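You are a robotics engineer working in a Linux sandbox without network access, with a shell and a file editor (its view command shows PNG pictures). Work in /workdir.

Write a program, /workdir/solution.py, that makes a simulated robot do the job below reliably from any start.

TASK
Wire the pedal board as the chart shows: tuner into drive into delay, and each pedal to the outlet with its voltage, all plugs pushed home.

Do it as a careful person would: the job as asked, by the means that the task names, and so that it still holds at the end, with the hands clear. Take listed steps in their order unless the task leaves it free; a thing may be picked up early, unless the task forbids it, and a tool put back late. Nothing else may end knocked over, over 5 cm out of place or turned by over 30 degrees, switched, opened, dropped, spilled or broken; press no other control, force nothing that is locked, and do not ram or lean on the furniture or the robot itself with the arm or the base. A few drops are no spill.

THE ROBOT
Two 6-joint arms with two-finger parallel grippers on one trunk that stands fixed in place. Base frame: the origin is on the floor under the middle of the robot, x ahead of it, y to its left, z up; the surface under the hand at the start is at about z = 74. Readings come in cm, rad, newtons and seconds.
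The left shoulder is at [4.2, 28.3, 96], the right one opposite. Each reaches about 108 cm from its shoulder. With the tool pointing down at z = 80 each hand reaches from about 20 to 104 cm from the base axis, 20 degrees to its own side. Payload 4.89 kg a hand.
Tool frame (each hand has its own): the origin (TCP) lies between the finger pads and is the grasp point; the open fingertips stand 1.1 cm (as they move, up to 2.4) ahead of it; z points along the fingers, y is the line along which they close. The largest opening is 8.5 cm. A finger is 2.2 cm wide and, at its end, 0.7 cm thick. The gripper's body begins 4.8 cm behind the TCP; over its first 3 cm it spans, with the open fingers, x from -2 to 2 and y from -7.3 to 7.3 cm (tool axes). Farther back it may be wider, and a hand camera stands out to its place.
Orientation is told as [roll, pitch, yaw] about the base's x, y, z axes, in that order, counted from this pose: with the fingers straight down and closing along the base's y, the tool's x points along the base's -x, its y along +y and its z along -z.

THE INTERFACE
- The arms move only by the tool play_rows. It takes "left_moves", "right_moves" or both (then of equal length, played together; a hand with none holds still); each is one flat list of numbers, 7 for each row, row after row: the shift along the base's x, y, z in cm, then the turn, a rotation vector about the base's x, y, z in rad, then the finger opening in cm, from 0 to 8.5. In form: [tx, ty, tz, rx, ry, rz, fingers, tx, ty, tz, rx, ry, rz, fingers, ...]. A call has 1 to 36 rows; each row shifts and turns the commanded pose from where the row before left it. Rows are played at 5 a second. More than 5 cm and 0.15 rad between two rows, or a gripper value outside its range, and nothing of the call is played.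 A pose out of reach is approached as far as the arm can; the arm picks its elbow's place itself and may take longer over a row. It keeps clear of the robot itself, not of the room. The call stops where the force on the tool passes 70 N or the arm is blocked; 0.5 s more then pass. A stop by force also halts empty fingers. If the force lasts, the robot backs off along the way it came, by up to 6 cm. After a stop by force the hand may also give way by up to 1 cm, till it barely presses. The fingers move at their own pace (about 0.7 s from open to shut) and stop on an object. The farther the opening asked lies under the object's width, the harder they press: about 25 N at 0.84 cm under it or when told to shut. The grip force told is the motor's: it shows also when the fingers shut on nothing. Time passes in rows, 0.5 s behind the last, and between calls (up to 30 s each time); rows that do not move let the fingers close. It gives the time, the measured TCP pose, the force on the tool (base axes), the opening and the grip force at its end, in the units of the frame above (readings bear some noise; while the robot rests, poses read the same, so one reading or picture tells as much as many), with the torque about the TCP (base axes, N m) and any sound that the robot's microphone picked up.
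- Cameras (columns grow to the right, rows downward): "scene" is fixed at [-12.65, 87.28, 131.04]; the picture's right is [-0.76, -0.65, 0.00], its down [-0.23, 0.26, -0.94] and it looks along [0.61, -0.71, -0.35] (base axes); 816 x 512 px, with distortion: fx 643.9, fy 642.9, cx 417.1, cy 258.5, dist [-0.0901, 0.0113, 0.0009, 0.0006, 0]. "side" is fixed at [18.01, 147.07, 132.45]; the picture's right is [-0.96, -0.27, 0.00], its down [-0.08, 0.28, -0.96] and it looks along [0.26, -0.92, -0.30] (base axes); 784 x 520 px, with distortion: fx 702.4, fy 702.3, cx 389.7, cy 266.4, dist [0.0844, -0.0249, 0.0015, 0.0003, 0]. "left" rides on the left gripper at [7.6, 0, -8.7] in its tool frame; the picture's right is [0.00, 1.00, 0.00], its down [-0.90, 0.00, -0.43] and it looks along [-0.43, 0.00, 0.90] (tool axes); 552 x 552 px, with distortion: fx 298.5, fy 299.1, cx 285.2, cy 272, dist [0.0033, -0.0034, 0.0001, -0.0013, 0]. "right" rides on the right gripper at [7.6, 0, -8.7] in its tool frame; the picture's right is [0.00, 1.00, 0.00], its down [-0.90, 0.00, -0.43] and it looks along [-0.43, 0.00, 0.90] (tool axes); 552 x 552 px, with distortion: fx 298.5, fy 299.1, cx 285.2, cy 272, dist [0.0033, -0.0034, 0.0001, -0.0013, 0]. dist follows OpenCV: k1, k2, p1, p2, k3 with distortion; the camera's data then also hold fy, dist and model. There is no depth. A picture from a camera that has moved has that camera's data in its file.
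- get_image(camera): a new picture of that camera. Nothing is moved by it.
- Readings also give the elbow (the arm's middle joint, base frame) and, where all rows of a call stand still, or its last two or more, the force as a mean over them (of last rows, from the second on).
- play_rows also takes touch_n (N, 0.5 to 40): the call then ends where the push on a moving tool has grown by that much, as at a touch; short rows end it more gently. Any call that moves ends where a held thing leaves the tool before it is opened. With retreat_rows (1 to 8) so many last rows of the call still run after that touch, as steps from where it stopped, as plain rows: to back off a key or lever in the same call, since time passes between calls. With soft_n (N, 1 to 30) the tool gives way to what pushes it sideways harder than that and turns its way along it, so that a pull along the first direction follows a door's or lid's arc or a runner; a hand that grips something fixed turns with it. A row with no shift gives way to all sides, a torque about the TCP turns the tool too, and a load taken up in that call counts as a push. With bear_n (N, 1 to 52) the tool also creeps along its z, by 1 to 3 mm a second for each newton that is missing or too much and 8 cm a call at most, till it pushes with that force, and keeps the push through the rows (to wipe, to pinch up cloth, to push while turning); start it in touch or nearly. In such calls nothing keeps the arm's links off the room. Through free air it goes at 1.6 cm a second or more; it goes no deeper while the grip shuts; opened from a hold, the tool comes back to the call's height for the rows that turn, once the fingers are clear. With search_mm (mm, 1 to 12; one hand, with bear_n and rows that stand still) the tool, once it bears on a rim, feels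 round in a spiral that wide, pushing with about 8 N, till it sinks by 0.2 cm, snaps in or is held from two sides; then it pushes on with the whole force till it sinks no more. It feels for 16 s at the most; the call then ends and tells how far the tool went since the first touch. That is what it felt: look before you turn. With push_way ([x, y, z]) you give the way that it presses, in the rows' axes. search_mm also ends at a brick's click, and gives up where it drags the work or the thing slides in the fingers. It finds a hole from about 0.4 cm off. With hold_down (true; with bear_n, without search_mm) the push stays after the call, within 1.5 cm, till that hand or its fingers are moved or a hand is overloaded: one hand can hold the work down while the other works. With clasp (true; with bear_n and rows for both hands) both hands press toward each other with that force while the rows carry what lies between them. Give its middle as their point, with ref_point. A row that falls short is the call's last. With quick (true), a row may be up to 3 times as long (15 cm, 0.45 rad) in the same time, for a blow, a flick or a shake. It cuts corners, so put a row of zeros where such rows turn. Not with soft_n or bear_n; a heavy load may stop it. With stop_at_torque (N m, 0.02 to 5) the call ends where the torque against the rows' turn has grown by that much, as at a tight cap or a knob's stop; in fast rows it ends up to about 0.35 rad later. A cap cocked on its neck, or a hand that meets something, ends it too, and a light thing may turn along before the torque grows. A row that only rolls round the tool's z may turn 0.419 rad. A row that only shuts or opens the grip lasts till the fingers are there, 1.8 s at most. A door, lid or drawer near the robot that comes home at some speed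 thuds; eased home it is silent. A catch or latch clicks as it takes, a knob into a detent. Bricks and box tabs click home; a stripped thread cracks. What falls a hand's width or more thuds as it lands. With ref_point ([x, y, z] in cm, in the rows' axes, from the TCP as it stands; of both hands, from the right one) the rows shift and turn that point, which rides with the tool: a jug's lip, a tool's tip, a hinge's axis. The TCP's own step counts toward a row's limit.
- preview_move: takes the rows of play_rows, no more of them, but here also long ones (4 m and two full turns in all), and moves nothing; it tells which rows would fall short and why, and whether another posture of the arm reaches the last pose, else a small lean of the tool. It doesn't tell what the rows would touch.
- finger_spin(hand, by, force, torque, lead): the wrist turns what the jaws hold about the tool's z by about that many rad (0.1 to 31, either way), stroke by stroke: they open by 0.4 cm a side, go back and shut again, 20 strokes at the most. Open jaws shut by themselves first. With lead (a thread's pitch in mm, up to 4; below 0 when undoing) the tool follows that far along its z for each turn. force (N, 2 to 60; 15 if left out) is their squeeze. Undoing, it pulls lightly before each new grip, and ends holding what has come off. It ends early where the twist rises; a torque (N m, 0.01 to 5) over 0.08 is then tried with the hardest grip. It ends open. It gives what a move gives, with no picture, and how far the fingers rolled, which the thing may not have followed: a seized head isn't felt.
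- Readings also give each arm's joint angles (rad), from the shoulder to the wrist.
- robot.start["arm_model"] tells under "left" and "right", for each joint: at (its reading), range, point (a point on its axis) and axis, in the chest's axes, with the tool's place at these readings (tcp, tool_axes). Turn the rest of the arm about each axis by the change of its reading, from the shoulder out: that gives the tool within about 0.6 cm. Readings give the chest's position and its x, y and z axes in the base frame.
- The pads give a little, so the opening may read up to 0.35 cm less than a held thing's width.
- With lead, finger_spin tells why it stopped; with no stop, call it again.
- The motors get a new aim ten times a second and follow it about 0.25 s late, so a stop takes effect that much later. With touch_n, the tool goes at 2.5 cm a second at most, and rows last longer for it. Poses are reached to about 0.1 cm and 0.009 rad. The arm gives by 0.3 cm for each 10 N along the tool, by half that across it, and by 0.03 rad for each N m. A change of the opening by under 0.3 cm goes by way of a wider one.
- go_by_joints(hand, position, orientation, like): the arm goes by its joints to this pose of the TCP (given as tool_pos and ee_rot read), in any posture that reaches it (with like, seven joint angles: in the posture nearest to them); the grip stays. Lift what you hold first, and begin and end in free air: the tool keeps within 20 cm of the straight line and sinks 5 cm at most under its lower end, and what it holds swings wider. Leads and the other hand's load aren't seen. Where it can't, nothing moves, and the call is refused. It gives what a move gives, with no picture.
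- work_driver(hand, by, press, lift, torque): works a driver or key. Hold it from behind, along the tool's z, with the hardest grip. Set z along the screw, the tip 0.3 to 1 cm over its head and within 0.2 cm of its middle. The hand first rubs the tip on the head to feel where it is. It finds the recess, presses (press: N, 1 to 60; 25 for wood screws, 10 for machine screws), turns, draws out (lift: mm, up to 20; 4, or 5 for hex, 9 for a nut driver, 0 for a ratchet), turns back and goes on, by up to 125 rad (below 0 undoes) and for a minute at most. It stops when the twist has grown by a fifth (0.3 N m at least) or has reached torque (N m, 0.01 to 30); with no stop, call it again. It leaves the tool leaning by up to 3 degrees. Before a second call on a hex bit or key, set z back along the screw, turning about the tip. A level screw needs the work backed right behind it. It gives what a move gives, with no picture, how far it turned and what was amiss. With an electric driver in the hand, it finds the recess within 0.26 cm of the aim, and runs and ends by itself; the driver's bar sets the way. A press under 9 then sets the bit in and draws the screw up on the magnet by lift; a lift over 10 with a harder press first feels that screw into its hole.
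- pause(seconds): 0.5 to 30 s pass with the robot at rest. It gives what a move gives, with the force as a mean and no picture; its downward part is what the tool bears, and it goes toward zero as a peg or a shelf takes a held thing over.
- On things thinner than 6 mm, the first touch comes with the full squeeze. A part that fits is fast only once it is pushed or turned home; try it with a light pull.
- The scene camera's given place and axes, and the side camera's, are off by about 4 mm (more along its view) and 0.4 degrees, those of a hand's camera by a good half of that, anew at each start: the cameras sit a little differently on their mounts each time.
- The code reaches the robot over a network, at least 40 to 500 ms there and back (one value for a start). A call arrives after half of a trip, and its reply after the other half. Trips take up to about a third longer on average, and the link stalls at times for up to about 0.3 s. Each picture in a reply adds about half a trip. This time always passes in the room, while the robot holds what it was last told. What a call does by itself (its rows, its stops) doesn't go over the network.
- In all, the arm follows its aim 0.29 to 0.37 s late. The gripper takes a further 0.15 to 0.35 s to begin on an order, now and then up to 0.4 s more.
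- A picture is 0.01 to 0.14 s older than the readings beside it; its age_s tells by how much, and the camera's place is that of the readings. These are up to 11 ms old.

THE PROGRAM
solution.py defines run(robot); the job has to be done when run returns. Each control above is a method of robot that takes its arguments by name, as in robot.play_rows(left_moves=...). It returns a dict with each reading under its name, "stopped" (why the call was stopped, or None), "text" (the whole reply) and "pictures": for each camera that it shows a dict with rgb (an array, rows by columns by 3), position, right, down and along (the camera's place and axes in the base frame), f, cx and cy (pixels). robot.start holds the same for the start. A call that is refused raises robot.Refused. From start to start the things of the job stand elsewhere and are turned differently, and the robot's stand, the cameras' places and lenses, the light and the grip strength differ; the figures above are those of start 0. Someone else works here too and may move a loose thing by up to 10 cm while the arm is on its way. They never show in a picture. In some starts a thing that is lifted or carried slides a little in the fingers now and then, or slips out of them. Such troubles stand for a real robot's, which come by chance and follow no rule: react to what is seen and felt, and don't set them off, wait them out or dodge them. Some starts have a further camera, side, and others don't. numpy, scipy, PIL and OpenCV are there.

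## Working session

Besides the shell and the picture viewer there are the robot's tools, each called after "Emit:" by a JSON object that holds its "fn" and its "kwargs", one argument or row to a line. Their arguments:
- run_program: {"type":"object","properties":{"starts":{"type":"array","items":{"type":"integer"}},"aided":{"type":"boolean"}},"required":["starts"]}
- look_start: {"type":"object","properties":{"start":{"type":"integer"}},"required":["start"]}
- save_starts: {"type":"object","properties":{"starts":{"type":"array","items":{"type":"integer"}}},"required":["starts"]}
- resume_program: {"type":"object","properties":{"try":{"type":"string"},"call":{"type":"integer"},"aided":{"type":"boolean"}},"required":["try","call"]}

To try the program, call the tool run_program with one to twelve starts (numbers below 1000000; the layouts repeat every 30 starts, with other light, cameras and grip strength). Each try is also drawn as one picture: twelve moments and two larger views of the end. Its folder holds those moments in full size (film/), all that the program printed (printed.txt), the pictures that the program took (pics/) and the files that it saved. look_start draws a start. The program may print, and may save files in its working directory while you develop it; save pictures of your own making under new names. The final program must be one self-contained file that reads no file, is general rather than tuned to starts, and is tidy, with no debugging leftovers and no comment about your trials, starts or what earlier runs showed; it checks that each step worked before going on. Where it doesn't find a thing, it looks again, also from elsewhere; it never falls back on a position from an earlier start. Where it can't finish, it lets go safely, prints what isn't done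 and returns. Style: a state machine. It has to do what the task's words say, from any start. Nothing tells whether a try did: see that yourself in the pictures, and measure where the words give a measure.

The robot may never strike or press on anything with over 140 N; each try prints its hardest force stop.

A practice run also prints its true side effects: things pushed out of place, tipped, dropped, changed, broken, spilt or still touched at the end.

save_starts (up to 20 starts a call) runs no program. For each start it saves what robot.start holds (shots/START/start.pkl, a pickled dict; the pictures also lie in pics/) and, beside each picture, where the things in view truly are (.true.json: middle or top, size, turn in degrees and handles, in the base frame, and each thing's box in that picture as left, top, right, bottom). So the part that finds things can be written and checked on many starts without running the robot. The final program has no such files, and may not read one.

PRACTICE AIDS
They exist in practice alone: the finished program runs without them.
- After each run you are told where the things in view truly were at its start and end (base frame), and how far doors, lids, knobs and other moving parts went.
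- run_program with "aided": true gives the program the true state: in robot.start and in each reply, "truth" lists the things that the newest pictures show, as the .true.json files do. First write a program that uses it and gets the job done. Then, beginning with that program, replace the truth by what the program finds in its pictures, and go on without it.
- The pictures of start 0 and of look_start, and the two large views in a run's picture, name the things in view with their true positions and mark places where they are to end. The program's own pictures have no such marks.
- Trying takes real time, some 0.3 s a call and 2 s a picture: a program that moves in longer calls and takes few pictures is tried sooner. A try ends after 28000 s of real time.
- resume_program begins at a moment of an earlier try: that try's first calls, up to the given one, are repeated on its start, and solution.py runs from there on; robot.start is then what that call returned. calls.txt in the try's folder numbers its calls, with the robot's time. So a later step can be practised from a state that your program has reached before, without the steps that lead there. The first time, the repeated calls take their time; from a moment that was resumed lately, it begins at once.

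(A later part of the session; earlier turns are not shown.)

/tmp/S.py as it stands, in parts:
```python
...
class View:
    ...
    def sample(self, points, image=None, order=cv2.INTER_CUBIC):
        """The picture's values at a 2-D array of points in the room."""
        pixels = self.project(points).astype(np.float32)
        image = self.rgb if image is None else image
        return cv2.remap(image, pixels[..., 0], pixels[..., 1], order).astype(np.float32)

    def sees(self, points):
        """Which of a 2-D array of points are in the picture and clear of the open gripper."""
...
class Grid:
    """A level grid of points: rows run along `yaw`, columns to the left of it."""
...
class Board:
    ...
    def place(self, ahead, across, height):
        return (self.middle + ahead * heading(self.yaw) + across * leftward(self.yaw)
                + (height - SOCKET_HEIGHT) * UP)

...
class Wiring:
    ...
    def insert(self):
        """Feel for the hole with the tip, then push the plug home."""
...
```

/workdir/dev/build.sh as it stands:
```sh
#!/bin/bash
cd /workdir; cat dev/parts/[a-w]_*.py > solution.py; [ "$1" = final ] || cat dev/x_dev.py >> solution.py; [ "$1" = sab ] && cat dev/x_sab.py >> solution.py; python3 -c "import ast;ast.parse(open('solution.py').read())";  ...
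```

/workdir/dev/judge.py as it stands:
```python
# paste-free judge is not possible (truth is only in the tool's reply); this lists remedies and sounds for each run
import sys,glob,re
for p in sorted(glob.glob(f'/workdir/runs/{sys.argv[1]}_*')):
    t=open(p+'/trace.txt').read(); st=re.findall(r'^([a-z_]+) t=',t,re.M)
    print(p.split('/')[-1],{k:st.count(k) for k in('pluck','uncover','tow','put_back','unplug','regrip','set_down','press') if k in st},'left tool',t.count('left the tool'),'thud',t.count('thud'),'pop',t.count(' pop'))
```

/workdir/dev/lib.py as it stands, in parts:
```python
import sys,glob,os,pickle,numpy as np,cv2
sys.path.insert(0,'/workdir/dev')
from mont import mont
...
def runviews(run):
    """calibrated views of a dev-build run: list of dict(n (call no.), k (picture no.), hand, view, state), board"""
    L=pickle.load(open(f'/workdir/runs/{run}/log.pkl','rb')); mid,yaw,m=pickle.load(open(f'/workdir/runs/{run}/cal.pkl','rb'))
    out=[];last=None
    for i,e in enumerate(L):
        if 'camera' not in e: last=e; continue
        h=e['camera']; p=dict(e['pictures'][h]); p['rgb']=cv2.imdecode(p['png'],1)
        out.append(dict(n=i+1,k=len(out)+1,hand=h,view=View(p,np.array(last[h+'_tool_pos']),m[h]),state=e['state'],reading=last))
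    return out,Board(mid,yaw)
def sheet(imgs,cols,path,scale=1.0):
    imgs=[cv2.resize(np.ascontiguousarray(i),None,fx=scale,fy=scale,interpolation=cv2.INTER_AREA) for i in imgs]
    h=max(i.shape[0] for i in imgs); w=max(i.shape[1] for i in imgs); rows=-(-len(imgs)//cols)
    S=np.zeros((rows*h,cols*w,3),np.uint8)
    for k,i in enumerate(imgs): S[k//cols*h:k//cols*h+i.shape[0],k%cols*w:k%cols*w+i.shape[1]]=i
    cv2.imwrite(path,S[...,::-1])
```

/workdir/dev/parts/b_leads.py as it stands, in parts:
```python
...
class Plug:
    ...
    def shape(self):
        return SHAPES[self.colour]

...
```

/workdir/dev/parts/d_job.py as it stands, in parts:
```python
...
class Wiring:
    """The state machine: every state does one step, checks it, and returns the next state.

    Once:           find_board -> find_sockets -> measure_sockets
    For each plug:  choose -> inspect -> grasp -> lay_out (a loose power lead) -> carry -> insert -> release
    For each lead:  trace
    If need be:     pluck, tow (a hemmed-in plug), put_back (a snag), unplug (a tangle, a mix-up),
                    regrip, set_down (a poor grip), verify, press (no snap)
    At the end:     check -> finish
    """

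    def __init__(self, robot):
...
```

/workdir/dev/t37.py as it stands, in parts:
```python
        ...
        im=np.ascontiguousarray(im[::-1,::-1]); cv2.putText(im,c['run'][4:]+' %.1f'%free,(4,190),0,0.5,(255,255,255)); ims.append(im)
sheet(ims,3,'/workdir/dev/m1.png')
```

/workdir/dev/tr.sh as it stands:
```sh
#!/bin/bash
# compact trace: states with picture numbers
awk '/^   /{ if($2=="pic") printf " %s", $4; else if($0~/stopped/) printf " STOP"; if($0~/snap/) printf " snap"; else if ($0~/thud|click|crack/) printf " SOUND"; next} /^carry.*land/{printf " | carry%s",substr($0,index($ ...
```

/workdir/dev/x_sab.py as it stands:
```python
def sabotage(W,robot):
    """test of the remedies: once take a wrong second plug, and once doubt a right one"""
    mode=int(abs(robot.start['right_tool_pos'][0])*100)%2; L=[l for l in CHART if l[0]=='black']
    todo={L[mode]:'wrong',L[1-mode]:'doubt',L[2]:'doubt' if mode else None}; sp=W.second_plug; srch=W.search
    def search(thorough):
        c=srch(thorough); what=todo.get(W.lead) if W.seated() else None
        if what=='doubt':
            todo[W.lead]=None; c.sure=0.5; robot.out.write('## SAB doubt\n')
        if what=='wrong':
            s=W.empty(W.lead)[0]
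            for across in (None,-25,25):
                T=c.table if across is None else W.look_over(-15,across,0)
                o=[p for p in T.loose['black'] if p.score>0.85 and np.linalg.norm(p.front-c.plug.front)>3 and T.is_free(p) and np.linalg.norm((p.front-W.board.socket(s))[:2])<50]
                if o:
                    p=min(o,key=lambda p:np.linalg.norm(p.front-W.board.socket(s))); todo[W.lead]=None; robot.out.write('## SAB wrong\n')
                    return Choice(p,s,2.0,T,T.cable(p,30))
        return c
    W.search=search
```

Emit:
{"fn": "run_program", "kwargs": {
  "starts": [23,10,4,9,12,15]
}}

```text
start 23: the program ran to its end; ended at 1332 s after 402 calls; force stops 0; side effects: none; picture: runs/026_start23/film.png
truly, at the start (base frame, cm): red patch lead middle [55.8, 5.1, 74.4]; jack plug middle [66.6, 11.8, 74.7], turned -80.0 degrees; jack plug middle [68.3, 2.4, 74.7], turned -80.0 degrees; blue patch lead middle [53.5, -16.3, 74.3]; jack plug middle [63.7, -8.5, 74.7], turned -74.0 degrees; jack plug middle [66.2, -17.8, 74.7], turned -74.0 degrees; power lead middle [63.3, 9.5, 74.2]; power plug middle [72.6, 16.9, 74.6], turned -75.0 degrees; power plug middle [75.1, 7.6, 74.6], turned -75.0 degrees; power lead middle [64.8, -12.2, 74.2]; power plug middle [74.5, -6.1, 74.6], turned -78.0 degrees; power plug middle [76.6, -15.4, 74.6], turned -78.0 degrees; power lead middle [62.1, -31.7, 74.2]; power plug middle [71.8, -24.8, 74.6], turned -79.0 degrees; power plug middle [73.7, -34.2, 74.6], turned -79.0 degrees
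truly, at the end (base frame, cm): red patch lead middle [69.0, 4.9, 75.8]; jack plug middle [80.7, 8.0, 77.4], turned -90.0 degrees; jack plug middle [80.7, 1.8, 77.4], turned -90.0 degrees; blue patch lead middle [69.9, -14.2, 75.7]; jack plug middle [80.7, -4.2, 77.4], turned -90.0 degrees; jack plug middle [80.7, -23.8, 77.4], turned -90.0 degrees; power lead middle [69.6, -19.7, 76.8]; power plug middle [80.1, -26.8, 77.4], turned -90.0 degrees; power plug middle [80.1, -14.0, 77.4], turned 90.0 degrees; power lead middle [69.7, -10.0, 76.1]; power plug middle [80.1, -17.0, 77.4], turned 90.0 degrees; power plug middle [80.1, -1.2, 77.4], turned -90.0 degrees; power lead middle [70.4, -0.2, 76.9]; power plug middle [80.1, -11.0, 77.4], turned 90.0 degrees; power plug middle [80.1, 11.0, 77.4], turned 90.0 degrees
All ten plugs are home.
1331.5 {'pluck': 2, 'set_down': 5, 'lay_out': 8, 'regrip': 2, 'unplug': 4, 'tow': 1}

start 10: the program ran to its end; ended at 1148 s after 389 calls; force stops 0; side effects: none; picture: runs/026_start10/film.png
truly, at the start (base frame, cm): red patch lead middle [46.9, 12.0, 74.4]; jack plug middle [56.6, 21.0, 74.7], turned -68.0 degrees; jack plug middle [59.5, 11.2, 74.7], turned -69.0 degrees; blue patch lead middle [41.8, -0.7, 74.1]; jack plug middle [54.3, 1.9, 74.7], turned -100.0 degrees; jack plug middle [52.7, -7.4, 74.7], turned -100.0 degrees; power lead middle [56.3, 23.7, 74.2]; power plug middle [67.3, 28.3, 74.6], turned -91.0 degrees; power plug middle [67.1, 18.7, 74.6], turned -91.0 degrees; power lead middle [52.5, 4.4, 74.2]; power plug middle [64.2, 6.1, 74.6], turned -105.0 degrees; power plug middle [61.7, -3.1, 74.6], turned -105.0 degrees; power lead middle [54.1, -13.3, 74.2]; power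 plug middle [66.5, -13.6, 74.6], turned -121.0 degrees; power plug middle [61.5, -21.8, 74.6], turned -121.0 degrees
truly, at the end (base frame, cm): red patch lead middle [59.0, 14.8, 75.8]; jack plug middle [70.7, 18.0, 77.4], turned -90.0 degrees; jack plug middle [70.7, 11.8, 77.4], turned -90.0 degrees; blue patch lead middle [59.9, -3.7, 75.7]; jack plug middle [70.7, 5.8, 77.4], turned -89.0 degrees; jack plug middle [70.7, -13.8, 77.4], turned -90.0 degrees; power lead middle [60.5, 9.7, 76.3]; power plug middle [70.1, 21.0, 77.4], turned 90.0 degrees; power plug middle [70.1, -1.0, 77.4], turned -90.0 degrees; power lead middle [59.9, 0.9, 75.6]; power plug middle [70.1, 8.8, 77.4], turned -89.0 degrees; power plug middle [70.1, -7.0, 77.4], turned 90.0 degrees; power lead middle [59.7, -10.5, 76.6]; power plug middle [70.1, -16.8, 77.4], turned 90.0 degrees; power plug middle [70.1, -4.0, 77.4], turned -90.0 degrees
All ten plugs are home.
1147.5 {'pluck': 1, 'set_down': 4, 'lay_out': 7, 'regrip': 2, 'unplug': 3, 'verify': 4, 'press': 2, 'tow': 1}

start 4: the program ran to its end; ended at 1144 s after 340 calls; force stops 0; side effects: none; picture: runs/026_start4/film.png
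truly, at the start (base frame, cm): red patch lead middle [66.5, 4.6, 74.4]; jack plug middle [76.9, 12.0, 74.7], turned -77.0 degrees; jack plug middle [79.2, 2.6, 74.7], turned -77.0 degrees; blue patch lead middle [66.8, -13.8, 74.3]; jack plug middle [78.5, -8.6, 74.7], turned -88.0 degrees; jack plug middle [78.8, -18.2, 74.7], turned -88.0 degrees; power lead middle [56.3, 16.1, 73.7]; power plug middle [61.7, 26.7, 74.6], turned -52.0 degrees; power plug middle [67.7, 19.2, 74.6], turned -52.0 degrees; power lead middle [66.6, 2.5, 74.2]; power plug middle [77.6, 6.8, 74.6], turned -92.0 degrees; power plug middle [77.2, -2.8, 74.6], turned -92.0 degrees; power lead middle [62.7, -32.4, 74.2]; power plug middle [70.6, -23.5, 74.6], turned -66.0 degrees; power plug middle [74.6, -32.2, 74.6], turned -66.0 degrees
truly, at the end (base frame, cm): red patch lead middle [74.0, 14.9, 75.8]; jack plug middle [85.7, 18.0, 77.4], turned -90.0 degrees; jack plug middle [85.7, 11.8, 77.4], turned -90.0 degrees; blue patch lead middle [74.9, -3.9, 75.7]; jack plug middle [85.7, 5.8, 77.4], turned -90.0 degrees; jack plug middle [85.7, -13.8, 77.4], turned -90.0 degrees; power lead middle [74.5, -10.5, 75.6]; power plug middle [85.1, -4.0, 77.4], turned -90.0 degrees; power plug middle [85.1, -16.8, 77.4], turned -90.0 degrees; power lead middle [74.7, 1.0, 75.5]; power plug middle [85.1, 8.8, 77.4], turned -90.0 degrees; power plug middle [85.1, -7.0, 77.4], turned -90.0 degrees; power lead middle [75.6, 10.8, 76.5]; power plug middle [85.1, 21.0, 77.4], turned -89.0 degrees; power plug middle [85.1, -1.0, 77.4], turned 90.0 degrees
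All ten plugs are home.
1144.0 {'lay_out': 7, 'unplug': 4, 'set_down': 2, 'tow': 1}

start 9: the program ran to its end; ended at 815 s after 264 calls; force stops 0; side effects: none; picture: runs/026_start9/film.png
truly, at the start (base frame, cm): red patch lead middle [58.6, 19.6, 74.3]; jack plug middle [71.2, 21.4, 74.7], turned -104.0 degrees; jack plug middle [69.0, 12.1, 74.7], turned -104.0 degrees; blue patch lead middle [57.8, -10.7, 74.3]; jack plug middle [70.1, -7.5, 74.7], turned -98.0 degrees; jack plug middle [68.9, -17.0, 74.7], turned -98.0 degrees; power lead middle [60.5, 30.0, 74.2]; power plug middle [71.1, 35.3, 74.6], turned -88.0 degrees; power plug middle [71.5, 25.7, 74.6], turned -88.0 degrees; power lead middle [60.3, 2.2, 74.2]; power plug middle [71.2, 6.8, 74.6], turned -91.0 degrees; power plug middle [71.1, -2.8, 74.6], turned -91.0 degrees; power lead middle [52.7, -23.4, 74.0]; power plug middle [59.2, -13.5, 74.6], turned -57.0 degrees; power plug middle [64.4, -21.4, 74.6], turned -57.0 degrees
truly, at the end (base frame, cm): red patch lead middle [69.0, 14.8, 75.7]; jack plug middle [80.7, 18.0, 77.4], turned -90.0 degrees; jack plug middle [80.7, 11.8, 77.4], turned -90.0 degrees; blue patch lead middle [69.9, -3.8, 75.6]; jack plug middle [80.7, 5.8, 77.4], turned -90.0 degrees; jack plug middle [80.7, -13.8, 77.4], turned -90.0 degrees; power lead middle [70.8, 8.9, 76.6]; power plug middle [80.1, -1.0, 77.4], turned -90.0 degrees; power plug middle [80.1, 21.0, 77.4], turned 90.0 degrees; power lead middle [71.1, 1.3, 77.2]; power plug middle [80.1, -7.0, 77.4], turned 89.0 degrees; power plug middle [80.1, 8.8, 77.4], turned -90.0 degrees; power lead middle [69.5, -10.9, 76.2]; power plug middle [80.1, -16.8, 77.4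], turned 90.0 degrees; power plug middle [80.1, -4.0, 77.4], turned -90.0 degrees
All ten plugs are home.
814.9 {'lay_out': 5, 'unplug': 2, 'set_down': 1}

start 12: the program ran to its end; ended at 1119 s after 348 calls; force stops 0; side effects: none; picture: runs/026_start12/film.png
truly, at the start (base frame, cm): red patch lead middle [54.3, 18.0, 74.3]; jack plug middle [67.0, 16.9, 74.7], turned -117.0 degrees; jack plug middle [62.7, 8.3, 74.7], turned -117.0 degrees; blue patch lead middle [56.3, -14.0, 74.8]; jack plug middle [68.8, -11.5, 74.7], turned -101.0 degrees; jack plug middle [67.0, -20.8, 74.7], turned -101.0 degrees; power lead middle [61.8, 20.2, 74.7]; power plug middle [67.0, 30.8, 74.6], turned -51.0 degrees; power plug middle [73.0, 23.4, 74.6], turned -51.0 degrees; power lead middle [58.6, -8.4, 74.2]; power plug middle [70.4, -6.7, 74.6], turned -105.0 degrees; power plug middle [67.9, -15.9, 74.6], turned -105.0 degrees; power lead middle [47.1, -20.5, 74.0]; power plug middle [59.0, -20.2, 74.6], turned -112.0 degrees; power plug middle [55.4, -29.0, 74.6], turned -112.0 degrees
truly, at the end (base frame, cm): red patch lead middle [64.0, 9.8, 75.7]; jack plug middle [75.7, 13.0, 77.4], turned -90.0 degrees; jack plug middle [75.7, 6.8, 77.4], turned -90.0 degrees; blue patch lead middle [64.9, -9.0, 75.9]; jack plug middle [75.7, 0.8, 77.4], turned -90.0 degrees; jack plug middle [75.7, -18.8, 77.4], turned -90.0 degrees; power lead middle [65.7, 6.1, 76.5]; power plug middle [75.1, -6.0, 77.4], turned -90.0 degrees; power plug middle [75.1, 16.0, 77.4], turned 89.0 degrees; power lead middle [64.8, -3.8, 75.8]; power plug middle [75.1, -12.0, 77.4], turned 90.0 degrees; power plug middle [75.1, 3.8, 77.4], turned 90.0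 degrees; power lead middle [64.5, -16.1, 76.3]; power plug middle [75.1, -21.8, 77.4], turned 90.0 degrees; power plug middle [75.1, -9.0, 77.4], turned -90.0 degrees
All ten plugs are home.
1119.3 {'pluck': 1, 'set_down': 3, 'lay_out': 7, 'unplug': 4, 'regrip': 1}

start 15: the program ran to its end; ended at 1113 s after 358 calls; force stops 0; side effects: none; picture: runs/026_start15/film.png
truly, at the start (base frame, cm): red patch lead middle [46.3, 15.0, 74.4]; jack plug middle [56.7, 21.2, 74.7], turned -85.0 degrees; jack plug middle [59.3, 11.9, 74.7], turned -82.0 degrees; blue patch lead middle [43.3, -19.9, 74.3]; jack plug middle [51.5, -10.1, 74.7], turned -62.0 degrees; jack plug middle [56.1, -18.5, 74.7], turned -62.0 degrees; power lead middle [52.6, 40.1, 74.2]; power plug middle [64.4, 39.5, 74.6], turned -116.0 degrees; power plug middle [60.2, 31.0, 74.6], turned -116.0 degrees; power lead middle [47.5, 13.2, 74.2]; power plug middle [59.1, 17.0, 74.6], turned -96.0 degrees; power plug middle [57.5, 7.3, 74.6], turned -88.0 degrees; power lead middle [54.4, -27.6, 74.2]; power plug middle [66.3, -26.9, 74.6], turned -110.0 degrees; power plug middle [62.9, -35.9, 74.6], turned -110.0 degrees
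truly, at the end (base frame, cm): red patch lead middle [54.0, 14.7, 75.8]; jack plug middle [65.7, 18.0, 77.4], turned -90.0 degrees; jack plug middle [65.7, 11.8, 77.4], turned -90.0 degrees; blue patch lead middle [54.9, -3.8, 75.7]; jack plug middle [65.7, 5.8, 77.4], turned -90.0 degrees; jack plug middle [65.7, -13.8, 77.4], turned -90.0 degrees; power lead middle [54.5, -9.7, 75.8]; power plug middle [65.1, -4.0, 77.4], turned -90.0 degrees; power plug middle [65.1, -16.8, 77.4], turned -90.0 degrees; power lead middle [54.7, 0.8, 75.6]; power plug middle [65.1, 8.8, 77.4], turned -91.0 degrees; power plug middle [65.1, -7.0, 77.4], turned -90.0 degrees; power lead middle [56.2, 9.7, 77.6]; power plug middle [65.1, -1.0, 77.4], turned -90.0 degrees; power plug middle [65.1, 21.0, 77.4], turned 84.0 degrees
All ten plugs are home.
1113.4 {'lay_out': 7, 'unplug': 4, 'set_down': 2, 'verify': 2, 'press': 1, 'tow': 1, 'regrip': 1}
```

```bash
cd /workdir; python3 dev/judge.py 026; for s in 23 10 4 15; do echo "=== $s"; dev/tr.sh 026_start$s | sed -n '6,$p' | grep -v "red\|blue" | cut -c1-420; done
```

```text
026_start10 {'pluck': 1, 'tow': 1, 'unplug': 3, 'regrip': 2, 'set_down': 4, 'press': 2} left tool 0 thud 0 pop 3
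026_start12 {'pluck': 1, 'unplug': 4, 'regrip': 1, 'set_down': 3} left tool 0 thud 0 pop 4
026_start15 {'tow': 1, 'unplug': 4, 'regrip': 1, 'set_down': 2, 'press': 1} left tool 0 thud 0 pop 4
026_start23 {'pluck': 2, 'tow': 1, 'unplug': 4, 'regrip': 2, 'set_down': 5} left tool 0 thud 0 pop 4
026_start4 {'tow': 1, 'unplug': 4, 'set_down': 2} left tool 0 thud 0 pop 4
026_start9 {'unplug': 2, 'set_down': 1} left tool 0 thud 0 pop 2
=== 23
choose t=256.3  | trace t=256.3 
choose t=256.3  #30 | inspect  supply 18V black [ 77.9 -15.2] yaw 0.20 sc 0.92 sure 1.0 #31 | grasp | lay_out | carry land [ 60.5 -19.2] #32 | regrip | set_down
choose t=348.7  #33 | inspect  drive 18V black [71.5 -2.7] yaw -0.45 sc 0.96 sure 1.0 #34 | grasp | lay_out | carry land [ 57.5 -19.2] #35 | insert seat -0.12 drop 1.89 snap | release | ## drive 18V: home
choose t=445.6  #36 | ## SAB doubt | unplug t=447.6  | lay_out | carry land [60.5  1. ] #37 | insert seat 0.00 drop 1.81 | regrip | set_down
choose t=541.8  | check t=541.8  #38 #39 #40
choose t=550.1  #41 | inspect  supply 18V black [ 73.1 -16.7] yaw -0.20 sc 0.95 sure 1.0 #42 | grasp | lay_out | carry land [ 60.5 -19.2] #43 | insert seat -0.09 drop 1.95 snap | release | ## drive 18V: home
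choose t=644.3  #44 | inspect  supply 18V black [ 59.2 -18. ] yaw -1.40 sc 1.00 sure 3.8 #45 | grasp | carry #46 | insert seat -0.12 drop 2.03 snap | release | ## supply 18V: home
choose t=685.4  | trace t=685.4  #47
choose t=687.5  #48 | inspect  delay 12V black [ 75. -34.] yaw 0.18 sc 0.99 sure 1.0 #49 | grasp | lay_out | carry land [ 70.4 -45. ] #50 | insert seat -0.19 drop 1.87 snap | release | ## supply 12V: home
choose t=776.5  #51 #52 #53 | ## SAB wrong | inspect  delay 12V black [74. 17.3] yaw 0.26 sc 0.98 sure 2.0 #54 | grasp | carry #55 | insert seat 0.02 drop 2.10 snap | release | ## delay 12V: home
choose t=835.0  | trace t=835.0  #56 #57 #58 | unplug t=845.2  | set_down
choose t=870.1  | check t=870.1  #59 #60 #61
choose t=878.7  | unplug t=878.7  | lay_out | carry land [60.5 -5.8] #62 | insert seat -0.01 drop 1.81 snap | release | ## delay 12V: home
choose t=966.0  | check t=966.0  #63 #64 #65
choose t=974.1  #66 #67 | inspect  supply 12V black [59.3 -4.1] yaw 1.36 sc 0.98 sure 2.4 #68 | grasp | carry #69 | insert seat 0.08 drop 2.02 snap | release | ## supply 12V: home
choose t=1020.0  | trace t=1020.0  #70 #71 #72
choose t=1029.7  #73 #74 #75 #76 | inspect  tuner 9V black [ 74. -12.8] yaw 0.80 sc 0.89 sure 0.3 #77 | tow #78 STOP
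choose t=1069.7  #79 #80 | inspect  supply 9V black [ 69.6 -45.1] yaw -1.04 sc 0.96 sure 1.0 #81 | grasp | lay_out | carry land [58.5  7. ] #82 | insert seat -0.01 drop 1.91 snap | release | ## supply 9V: home
choose t=1179.8  #83 | ## SAB doubt | unplug t=1181.9  | lay_out | carry land [60.5  9. ] #84 | insert seat 0.05 drop 1.81 snap | release | ## supply 9V: home
choose t=1271.2  | check t=1271.2  #85 #86 #87
choose t=1278.7  #88 | inspect  tuner 9V black [59.9 8.5] yaw 1.42 sc 1.03 sure 5.9 #89 | grasp | carry #90 | insert seat 0.11 drop 2.25 snap | release | ## tuner 9V: home
choose t=1314.8  | trace t=1314.8 
choose t=1314.8  | check t=1314.8  #91 #92 #93 #94 | finish t=1327.7  | ## All ten plugs are home.
=== 10
choose t=200.2  | trace t=200.2 
choose t=200.2  #26 #27 | inspect  supply 18V black [63. -3.7] yaw -0.27 sc 0.97 sure 1.0 #28 | grasp | lay_out | carry land [ 53.5 -21.2] #29 | regrip | set_down
choose t=299.3  #30 | inspect  drive 18V black [55.5 6. ] yaw 0.42 sc 1.01 sure 1.0 #31 | grasp | lay_out | carry land [48.5 11. ] #32 | insert seat 0.24 drop 2.02 snap | release | ## supply 18V: home
choose t=389.9  #33 | ## SAB wrong | inspect  drive 18V black [68.9 28.3] yaw 0.03 sc 0.91 sure 2.0 #34 | grasp | carry #35 | insert seat -0.04 drop 1.89 snap | release | ## drive 18V: home
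choose t=432.5  | trace t=432.5  #36 #37 #38 | unplug t=445.7  | set_down
choose t=471.4  | check t=471.4  #39 #40 #41 | verify t=480.9 supply 18V black [71.5 -7. ] yaw -0.00 sc 0.00 sure 1.0 #42 | press t=483.8 supply 18V black [71.5 -7. ] yaw -0.00 sc 0.00 sure 1.0 STOP | release | verify t=505.0 supply 18V black [71.5 -7. ] yaw -0.00 sc 0.00 sure 1.0 #43 | ## supply 18V: home
choose t=506.5  | unplug t=506.5  | lay_out | carry land [ 53.5 -14.2] #44 | insert seat -0.21 drop 1.81 | regrip | set_down STOP
choose t=589.7  | check t=589.7  #45 #46 #47
choose t=597.3  #48 | inspect  drive 18V black [59.7 7.3] yaw 0.02 sc 0.91 sure 1.0 #49 | tow #50
choose t=626.8  #51 | inspect  drive 18V black [57.3 7.8] yaw -0.21 sc 1.04 sure 1.0 #52 | grasp | lay_out | carry land [59.5 25. ] #53 | insert seat 0.02 drop 2.02 snap | release | ## supply 18V: home
choose t=714.3  #54 | inspect  drive 18V black [59.4 25. ] yaw 1.37 sc 1.01 sure 3.2 #55 | grasp | carry #56 | insert seat 0.06 drop 1.98 snap | release | ## drive 18V: home
choose t=752.2  | trace t=752.2  #57
choose t=754.1  #58 #59 | inspect  delay 12V black [ 62.4 -22.6] yaw -0.68 sc 1.01 sure 1.0 #60 | grasp | lay_out | carry land [ 59.4 -36. ] #61 | insert seat -0.16 drop 1.94 snap | release | ## supply 12V: home
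choose t=846.4  #62 | ## SAB doubt | unplug t=848.5  | lay_out | carry land [ 51.4 -32. ] #63 | insert seat -0.01 drop 1.81 snap | release | ## supply 12V: home
choose t=934.8  | check t=934.8  #64 #65 #66
choose t=940.9  #67 | inspect  delay 12V black [ 51.8 -34.2] yaw -1.25 sc 1.02 sure 4.7 #68 | grasp | carry #69 | insert seat -0.16 drop 1.91 snap | release | ## delay 12V: home
choose t=979.4  | trace t=979.4  #70
choose t=981.2  #71 | inspect  supply 9V black [51.8 5.8] yaw -0.60 sc 1.01 sure 1.0 #72 | grasp | lay_out | carry land [49.5 -7. ] #73 | insert seat 0.08 drop 1.89 snap | release | ## tuner 9V: home
choose t=1067.4  #74 | inspect  supply 9V black [50.5 -3.9] yaw -1.42 sc 1.02 sure 5.1 #75 | grasp | carry #76 | insert seat -0.04 drop 1.96 snap | release | ## supply 9V: home
choose t=1102.1  | trace t=1102.1 
choose t=1102.1  | check t=1102.1  #77 #78 #79 #80 | verify t=1111.6 drive 18V black [71.5  8.8] yaw -0.00 sc 0.00 sure 1.0 #81 | press t=1113.9 drive 18V black [71.5  8.8] yaw -0.00 sc 0.00 sure 1.0 STOP | release | verify t=1132.3 drive 18V black [71.5  8.8] yaw -0.00 sc 0.00 sure 1.0 #82 | ## drive 18V: home
choose t=1133.8  | check t=1133.8  #83 #84 #85 #86 | finish t=1145.1  | ## All ten plugs are home.
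=== 4
choose t=192.8  | trace t=192.8 
choose t=192.8  #24 | inspect  supply 18V black [78.8 -2.8] yaw -0.03 sc 1.03 sure 1.0 #25 | grasp | lay_out | carry land [62.5 11. ] #26 | insert seat -0.09 drop 2.02 snap | release | ## supply 18V: home
choose t=292.6  #27 | ## SAB doubt | unplug t=294.6  | lay_out | carry land [62.5 11. ] #28 | insert seat -0.09 drop 1.81 snap | release | ## supply 18V: home
choose t=386.4  | check t=386.4  #29 #30 #31
choose t=395.0  #32 | inspect  drive 18V black [64.7 13.6] yaw 1.27 sc 1.04 sure 5.2 #33 | grasp | carry #34 | insert seat 0.02 drop 1.94 snap | release | ## drive 18V: home
choose t=435.5  | trace t=435.5  #35
choose t=437.5  #36 | inspect  supply 12V black [ 71.9 -22.8] yaw 0.44 sc 1.03 sure 1.0 #37 | grasp | lay_out | carry land [ 75.5 -35. ] #38 | insert seat -0.16 drop 1.98 snap | release | ## supply 12V: home
choose t=531.6  #39 #40 #41 | ## SAB wrong | inspect  delay 12V black [68.5 20.7] yaw 0.68 sc 1.03 sure 2.0 #42 | grasp | carry #43 | insert seat -0.16 drop 1.93 snap | release | ## delay 12V: home
choose t=588.7  | trace t=588.7  #44 #45 #46 | unplug t=600.3  | set_down
choose t=626.1  | check t=626.1  #47 #48 #49
choose t=635.0  | unplug t=635.0  | lay_out | carry land [64.5  1.2] #50 | insert seat -0.03 drop 1.81 snap | release | ## delay 12V: home
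choose t=723.0  | check t=723.0  #51 #52 #53
choose t=731.6  #54 | inspect  supply 12V black [65.7 1.9] yaw 1.19 sc 1.02 sure 3.2 #55 | grasp | carry #56 | insert seat -0.01 drop 1.93 snap | release | ## supply 12V: home
choose t=771.1  | trace t=771.1  #57
choose t=773.3  #58 #59 | inspect  tuner 9V black [79.4 -1.5] yaw 0.41 sc 1.02 sure 1.0 #60 | tow #61
choose t=814.1  #62 | inspect  supply 9V black [ 72.9 -25.9] yaw -0.51 sc 1.00 sure 1.0 #63 | grasp | lay_out | carry land [62.5 17. ] #64 | insert seat -0.07 drop 1.91 snap | release | ## supply 9V: home
choose t=919.8  #65 | ## SAB doubt | unplug t=921.8  | lay_out | carry land [64.5 -8. ] | set_down
choose t=1000.2  | check t=1000.2  #66 #67 #68
choose t=1008.5  #69 | inspect  tuner 9V black [76. 16.7] yaw 0.14 sc 1.00 sure 1.0 #70 | grasp | lay_out | carry land [75.5 31. ] #71 | insert seat -0.09 drop 1.92 snap | release | ## supply 9V: home
choose t=1094.2  #72 | inspect  tuner 9V black [74.4 32.4] yaw 1.30 sc 1.02 sure 6.1 #73 | grasp | carry #74 | insert seat -0.12 drop 1.92 snap | release | ## tuner 9V: home
choose t=1130.6  | trace t=1130.6 
choose t=1130.6  | check t=1130.6  #75 #76 #77 #78 | finish t=1141.3  | ## All ten plugs are home.
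=== 15
choose t=180.7  | trace t=180.7 
choose t=180.7  #24 | inspect  supply 18V black [59. 7.3] yaw 0.03 sc 1.02 sure 1.0 #25 | grasp | lay_out | carry land [ 46.5 -14.2] #26 | insert seat -0.15 drop 1.95 snap | release | ## drive 18V: home
choose t=276.7  #27 | ## SAB doubt | unplug t=278.8  | lay_out | carry land [43.5 15. ] #28 | insert seat -0.01 drop 1.81 snap | release | ## supply 18V: home
choose t=364.7  | check t=364.7  #29 #30 #31
choose t=374.5  #32 | inspect  drive 18V black [45. 14.2] yaw 1.33 sc 1.03 sure 5.2 #33 | grasp | carry #34 | insert seat 0.06 drop 2.04 snap | release | ## drive 18V: home
choose t=413.7  | trace t=413.7  #35
choose t=415.6  #36 #37 | inspect  delay 12V black [ 64.4 -36.6] yaw -0.35 sc 0.99 sure 1.0 #38 | grasp | lay_out | carry land [ 54.5 -36. ] #39 | insert seat -0.16 drop 2.00 snap | release | ## supply 12V: home
choose t=502.9  #40 #41 #42 | ## SAB wrong | inspect  delay 12V black [61.5 30.3] yaw -0.45 sc 0.98 sure 2.0 #43 | grasp | carry #44 | insert seat 0.02 drop 1.95 snap | release | ## delay 12V: home
choose t=558.0  | trace t=558.0  #45 #46 #47 | unplug t=569.6  | set_down
choose t=626.8  | unplug t=626.8  | lay_out | carry land [44.5  4.2] #53 | insert seat 0.02 drop 1.81 snap | release | ## delay 12V: home
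choose t=711.9  | check t=711.9  #54 #55 #56
choose t=719.2  #57 | inspect  supply 12V black [46.7 3.9] yaw 1.15 sc 1.02 sure 4.2 #58 | grasp | carry #59 | insert seat 0.05 drop 1.94 snap | release | ## supply 12V: home
choose t=756.5  | trace t=756.5  #60
choose t=758.4  #61 #62 #63 #64 | inspect  supply 9V black [51.3 -8.8] yaw -0.51 sc 0.84 sure 0.3 #65 | tow #66 STOP
choose t=797.0  #67 | inspect  supply 9V black [ 54.8 -19.9] yaw -2.19 sc 1.02 sure 1.0 #68 | grasp | lay_out | carry land [43.5 -7. ] #69 | regrip | set_down STOP
choose t=881.7  #70 | inspect  tuner 9V black [56.9 16.2] yaw 0.00 sc 0.97 sure 1.0 #71 | grasp | lay_out | carry land [54.5 31. ] #72 | insert seat -0.01 drop 1.84 snap | release | ## supply 9V: home
choose t=965.5  #73 | ## SAB doubt | unplug t=967.6  | lay_out | carry land [43.5 20. ] #74 | insert seat 0.11 drop 1.81 snap | release | ## supply 9V: home
choose t=1056.8  | check t=1056.8  #75 #76 #77
choose t=1063.7  #78 | inspect  tuner 9V black [44.2 15.7] yaw 0.20 sc 1.03 sure 3.9 #79 | grasp | carry #80 | insert seat 0.03 drop 2.09 snap | release | ## tuner 9V: home
choose t=1098.5  | trace t=1098.5 
choose t=1098.5  | check t=1098.5  #81 #82 #83 #84 | finish t=1110.0  | ## All ten plugs are home.
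```

```bash
cd /workdir && cp -r dev/parts dev/parts_v5 && cp dev/x_sab.py dev/x_sab_mixup.py && cp dev/x_sab_drops.py dev/x_sab.py && dev/build.sh && cat > /tmp/q.py <<'EOF'
import sys; sys.path.insert(0,'/workdir/dev')
from lib import *
got={}
for p in sorted(glob.glob('/workdir/runs/0*_start*'),reverse=True):
    r=os.path.basename(p); l=int(r.split('start')[1])%30
    if l in got or not os.path.exists(p+'/cal.pkl'): continue
    try: V,b=runviews(r)
    except Exception as e: continue
    v=next((x['view'] for x in V if x['state']=='choose'),None)
    if v is None: continue
    g=Grid(b.place(0,0,5.4),b.yaw,(-0.5,7),(-27,27),0.1)
    im=np.ascontiguousarray(np.uint8(np.clip(V[0]['view'].sample(g.points),0,255))[::-1,::-1]); ims=[]
    acc=np.zeros(g.points.shape[:2]+(3,),np.float32); 
    for x in [y for y in V if y['state'] in('find_board','choose','find_sockets')][::-1]:
        m=x['view'].sees(g.points); acc[m]=x['view'].sample(g.points)[m]
    im=np.ascontiguousarray(np.uint8(np.clip(acc,0,255))[::-1,::-1]); cv2.putText(im,str(l),(2,14),0,0.5,(255,255,0)); got[l]=im
print(sorted(got)); sheet([got[k] for k in sorted(got)],3,'/workdir/dev/m1.png')
EOF
python3 /tmp/q.py
```

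```text
1650 solution.py
[0, 1, 2, 3, 4, 5, 6, 7, 8, 9, 10, 11, 12, 13, 14, 15, 16, 17, 18, 19, 20, 21, 22, 23, 25, 26, 28]
```

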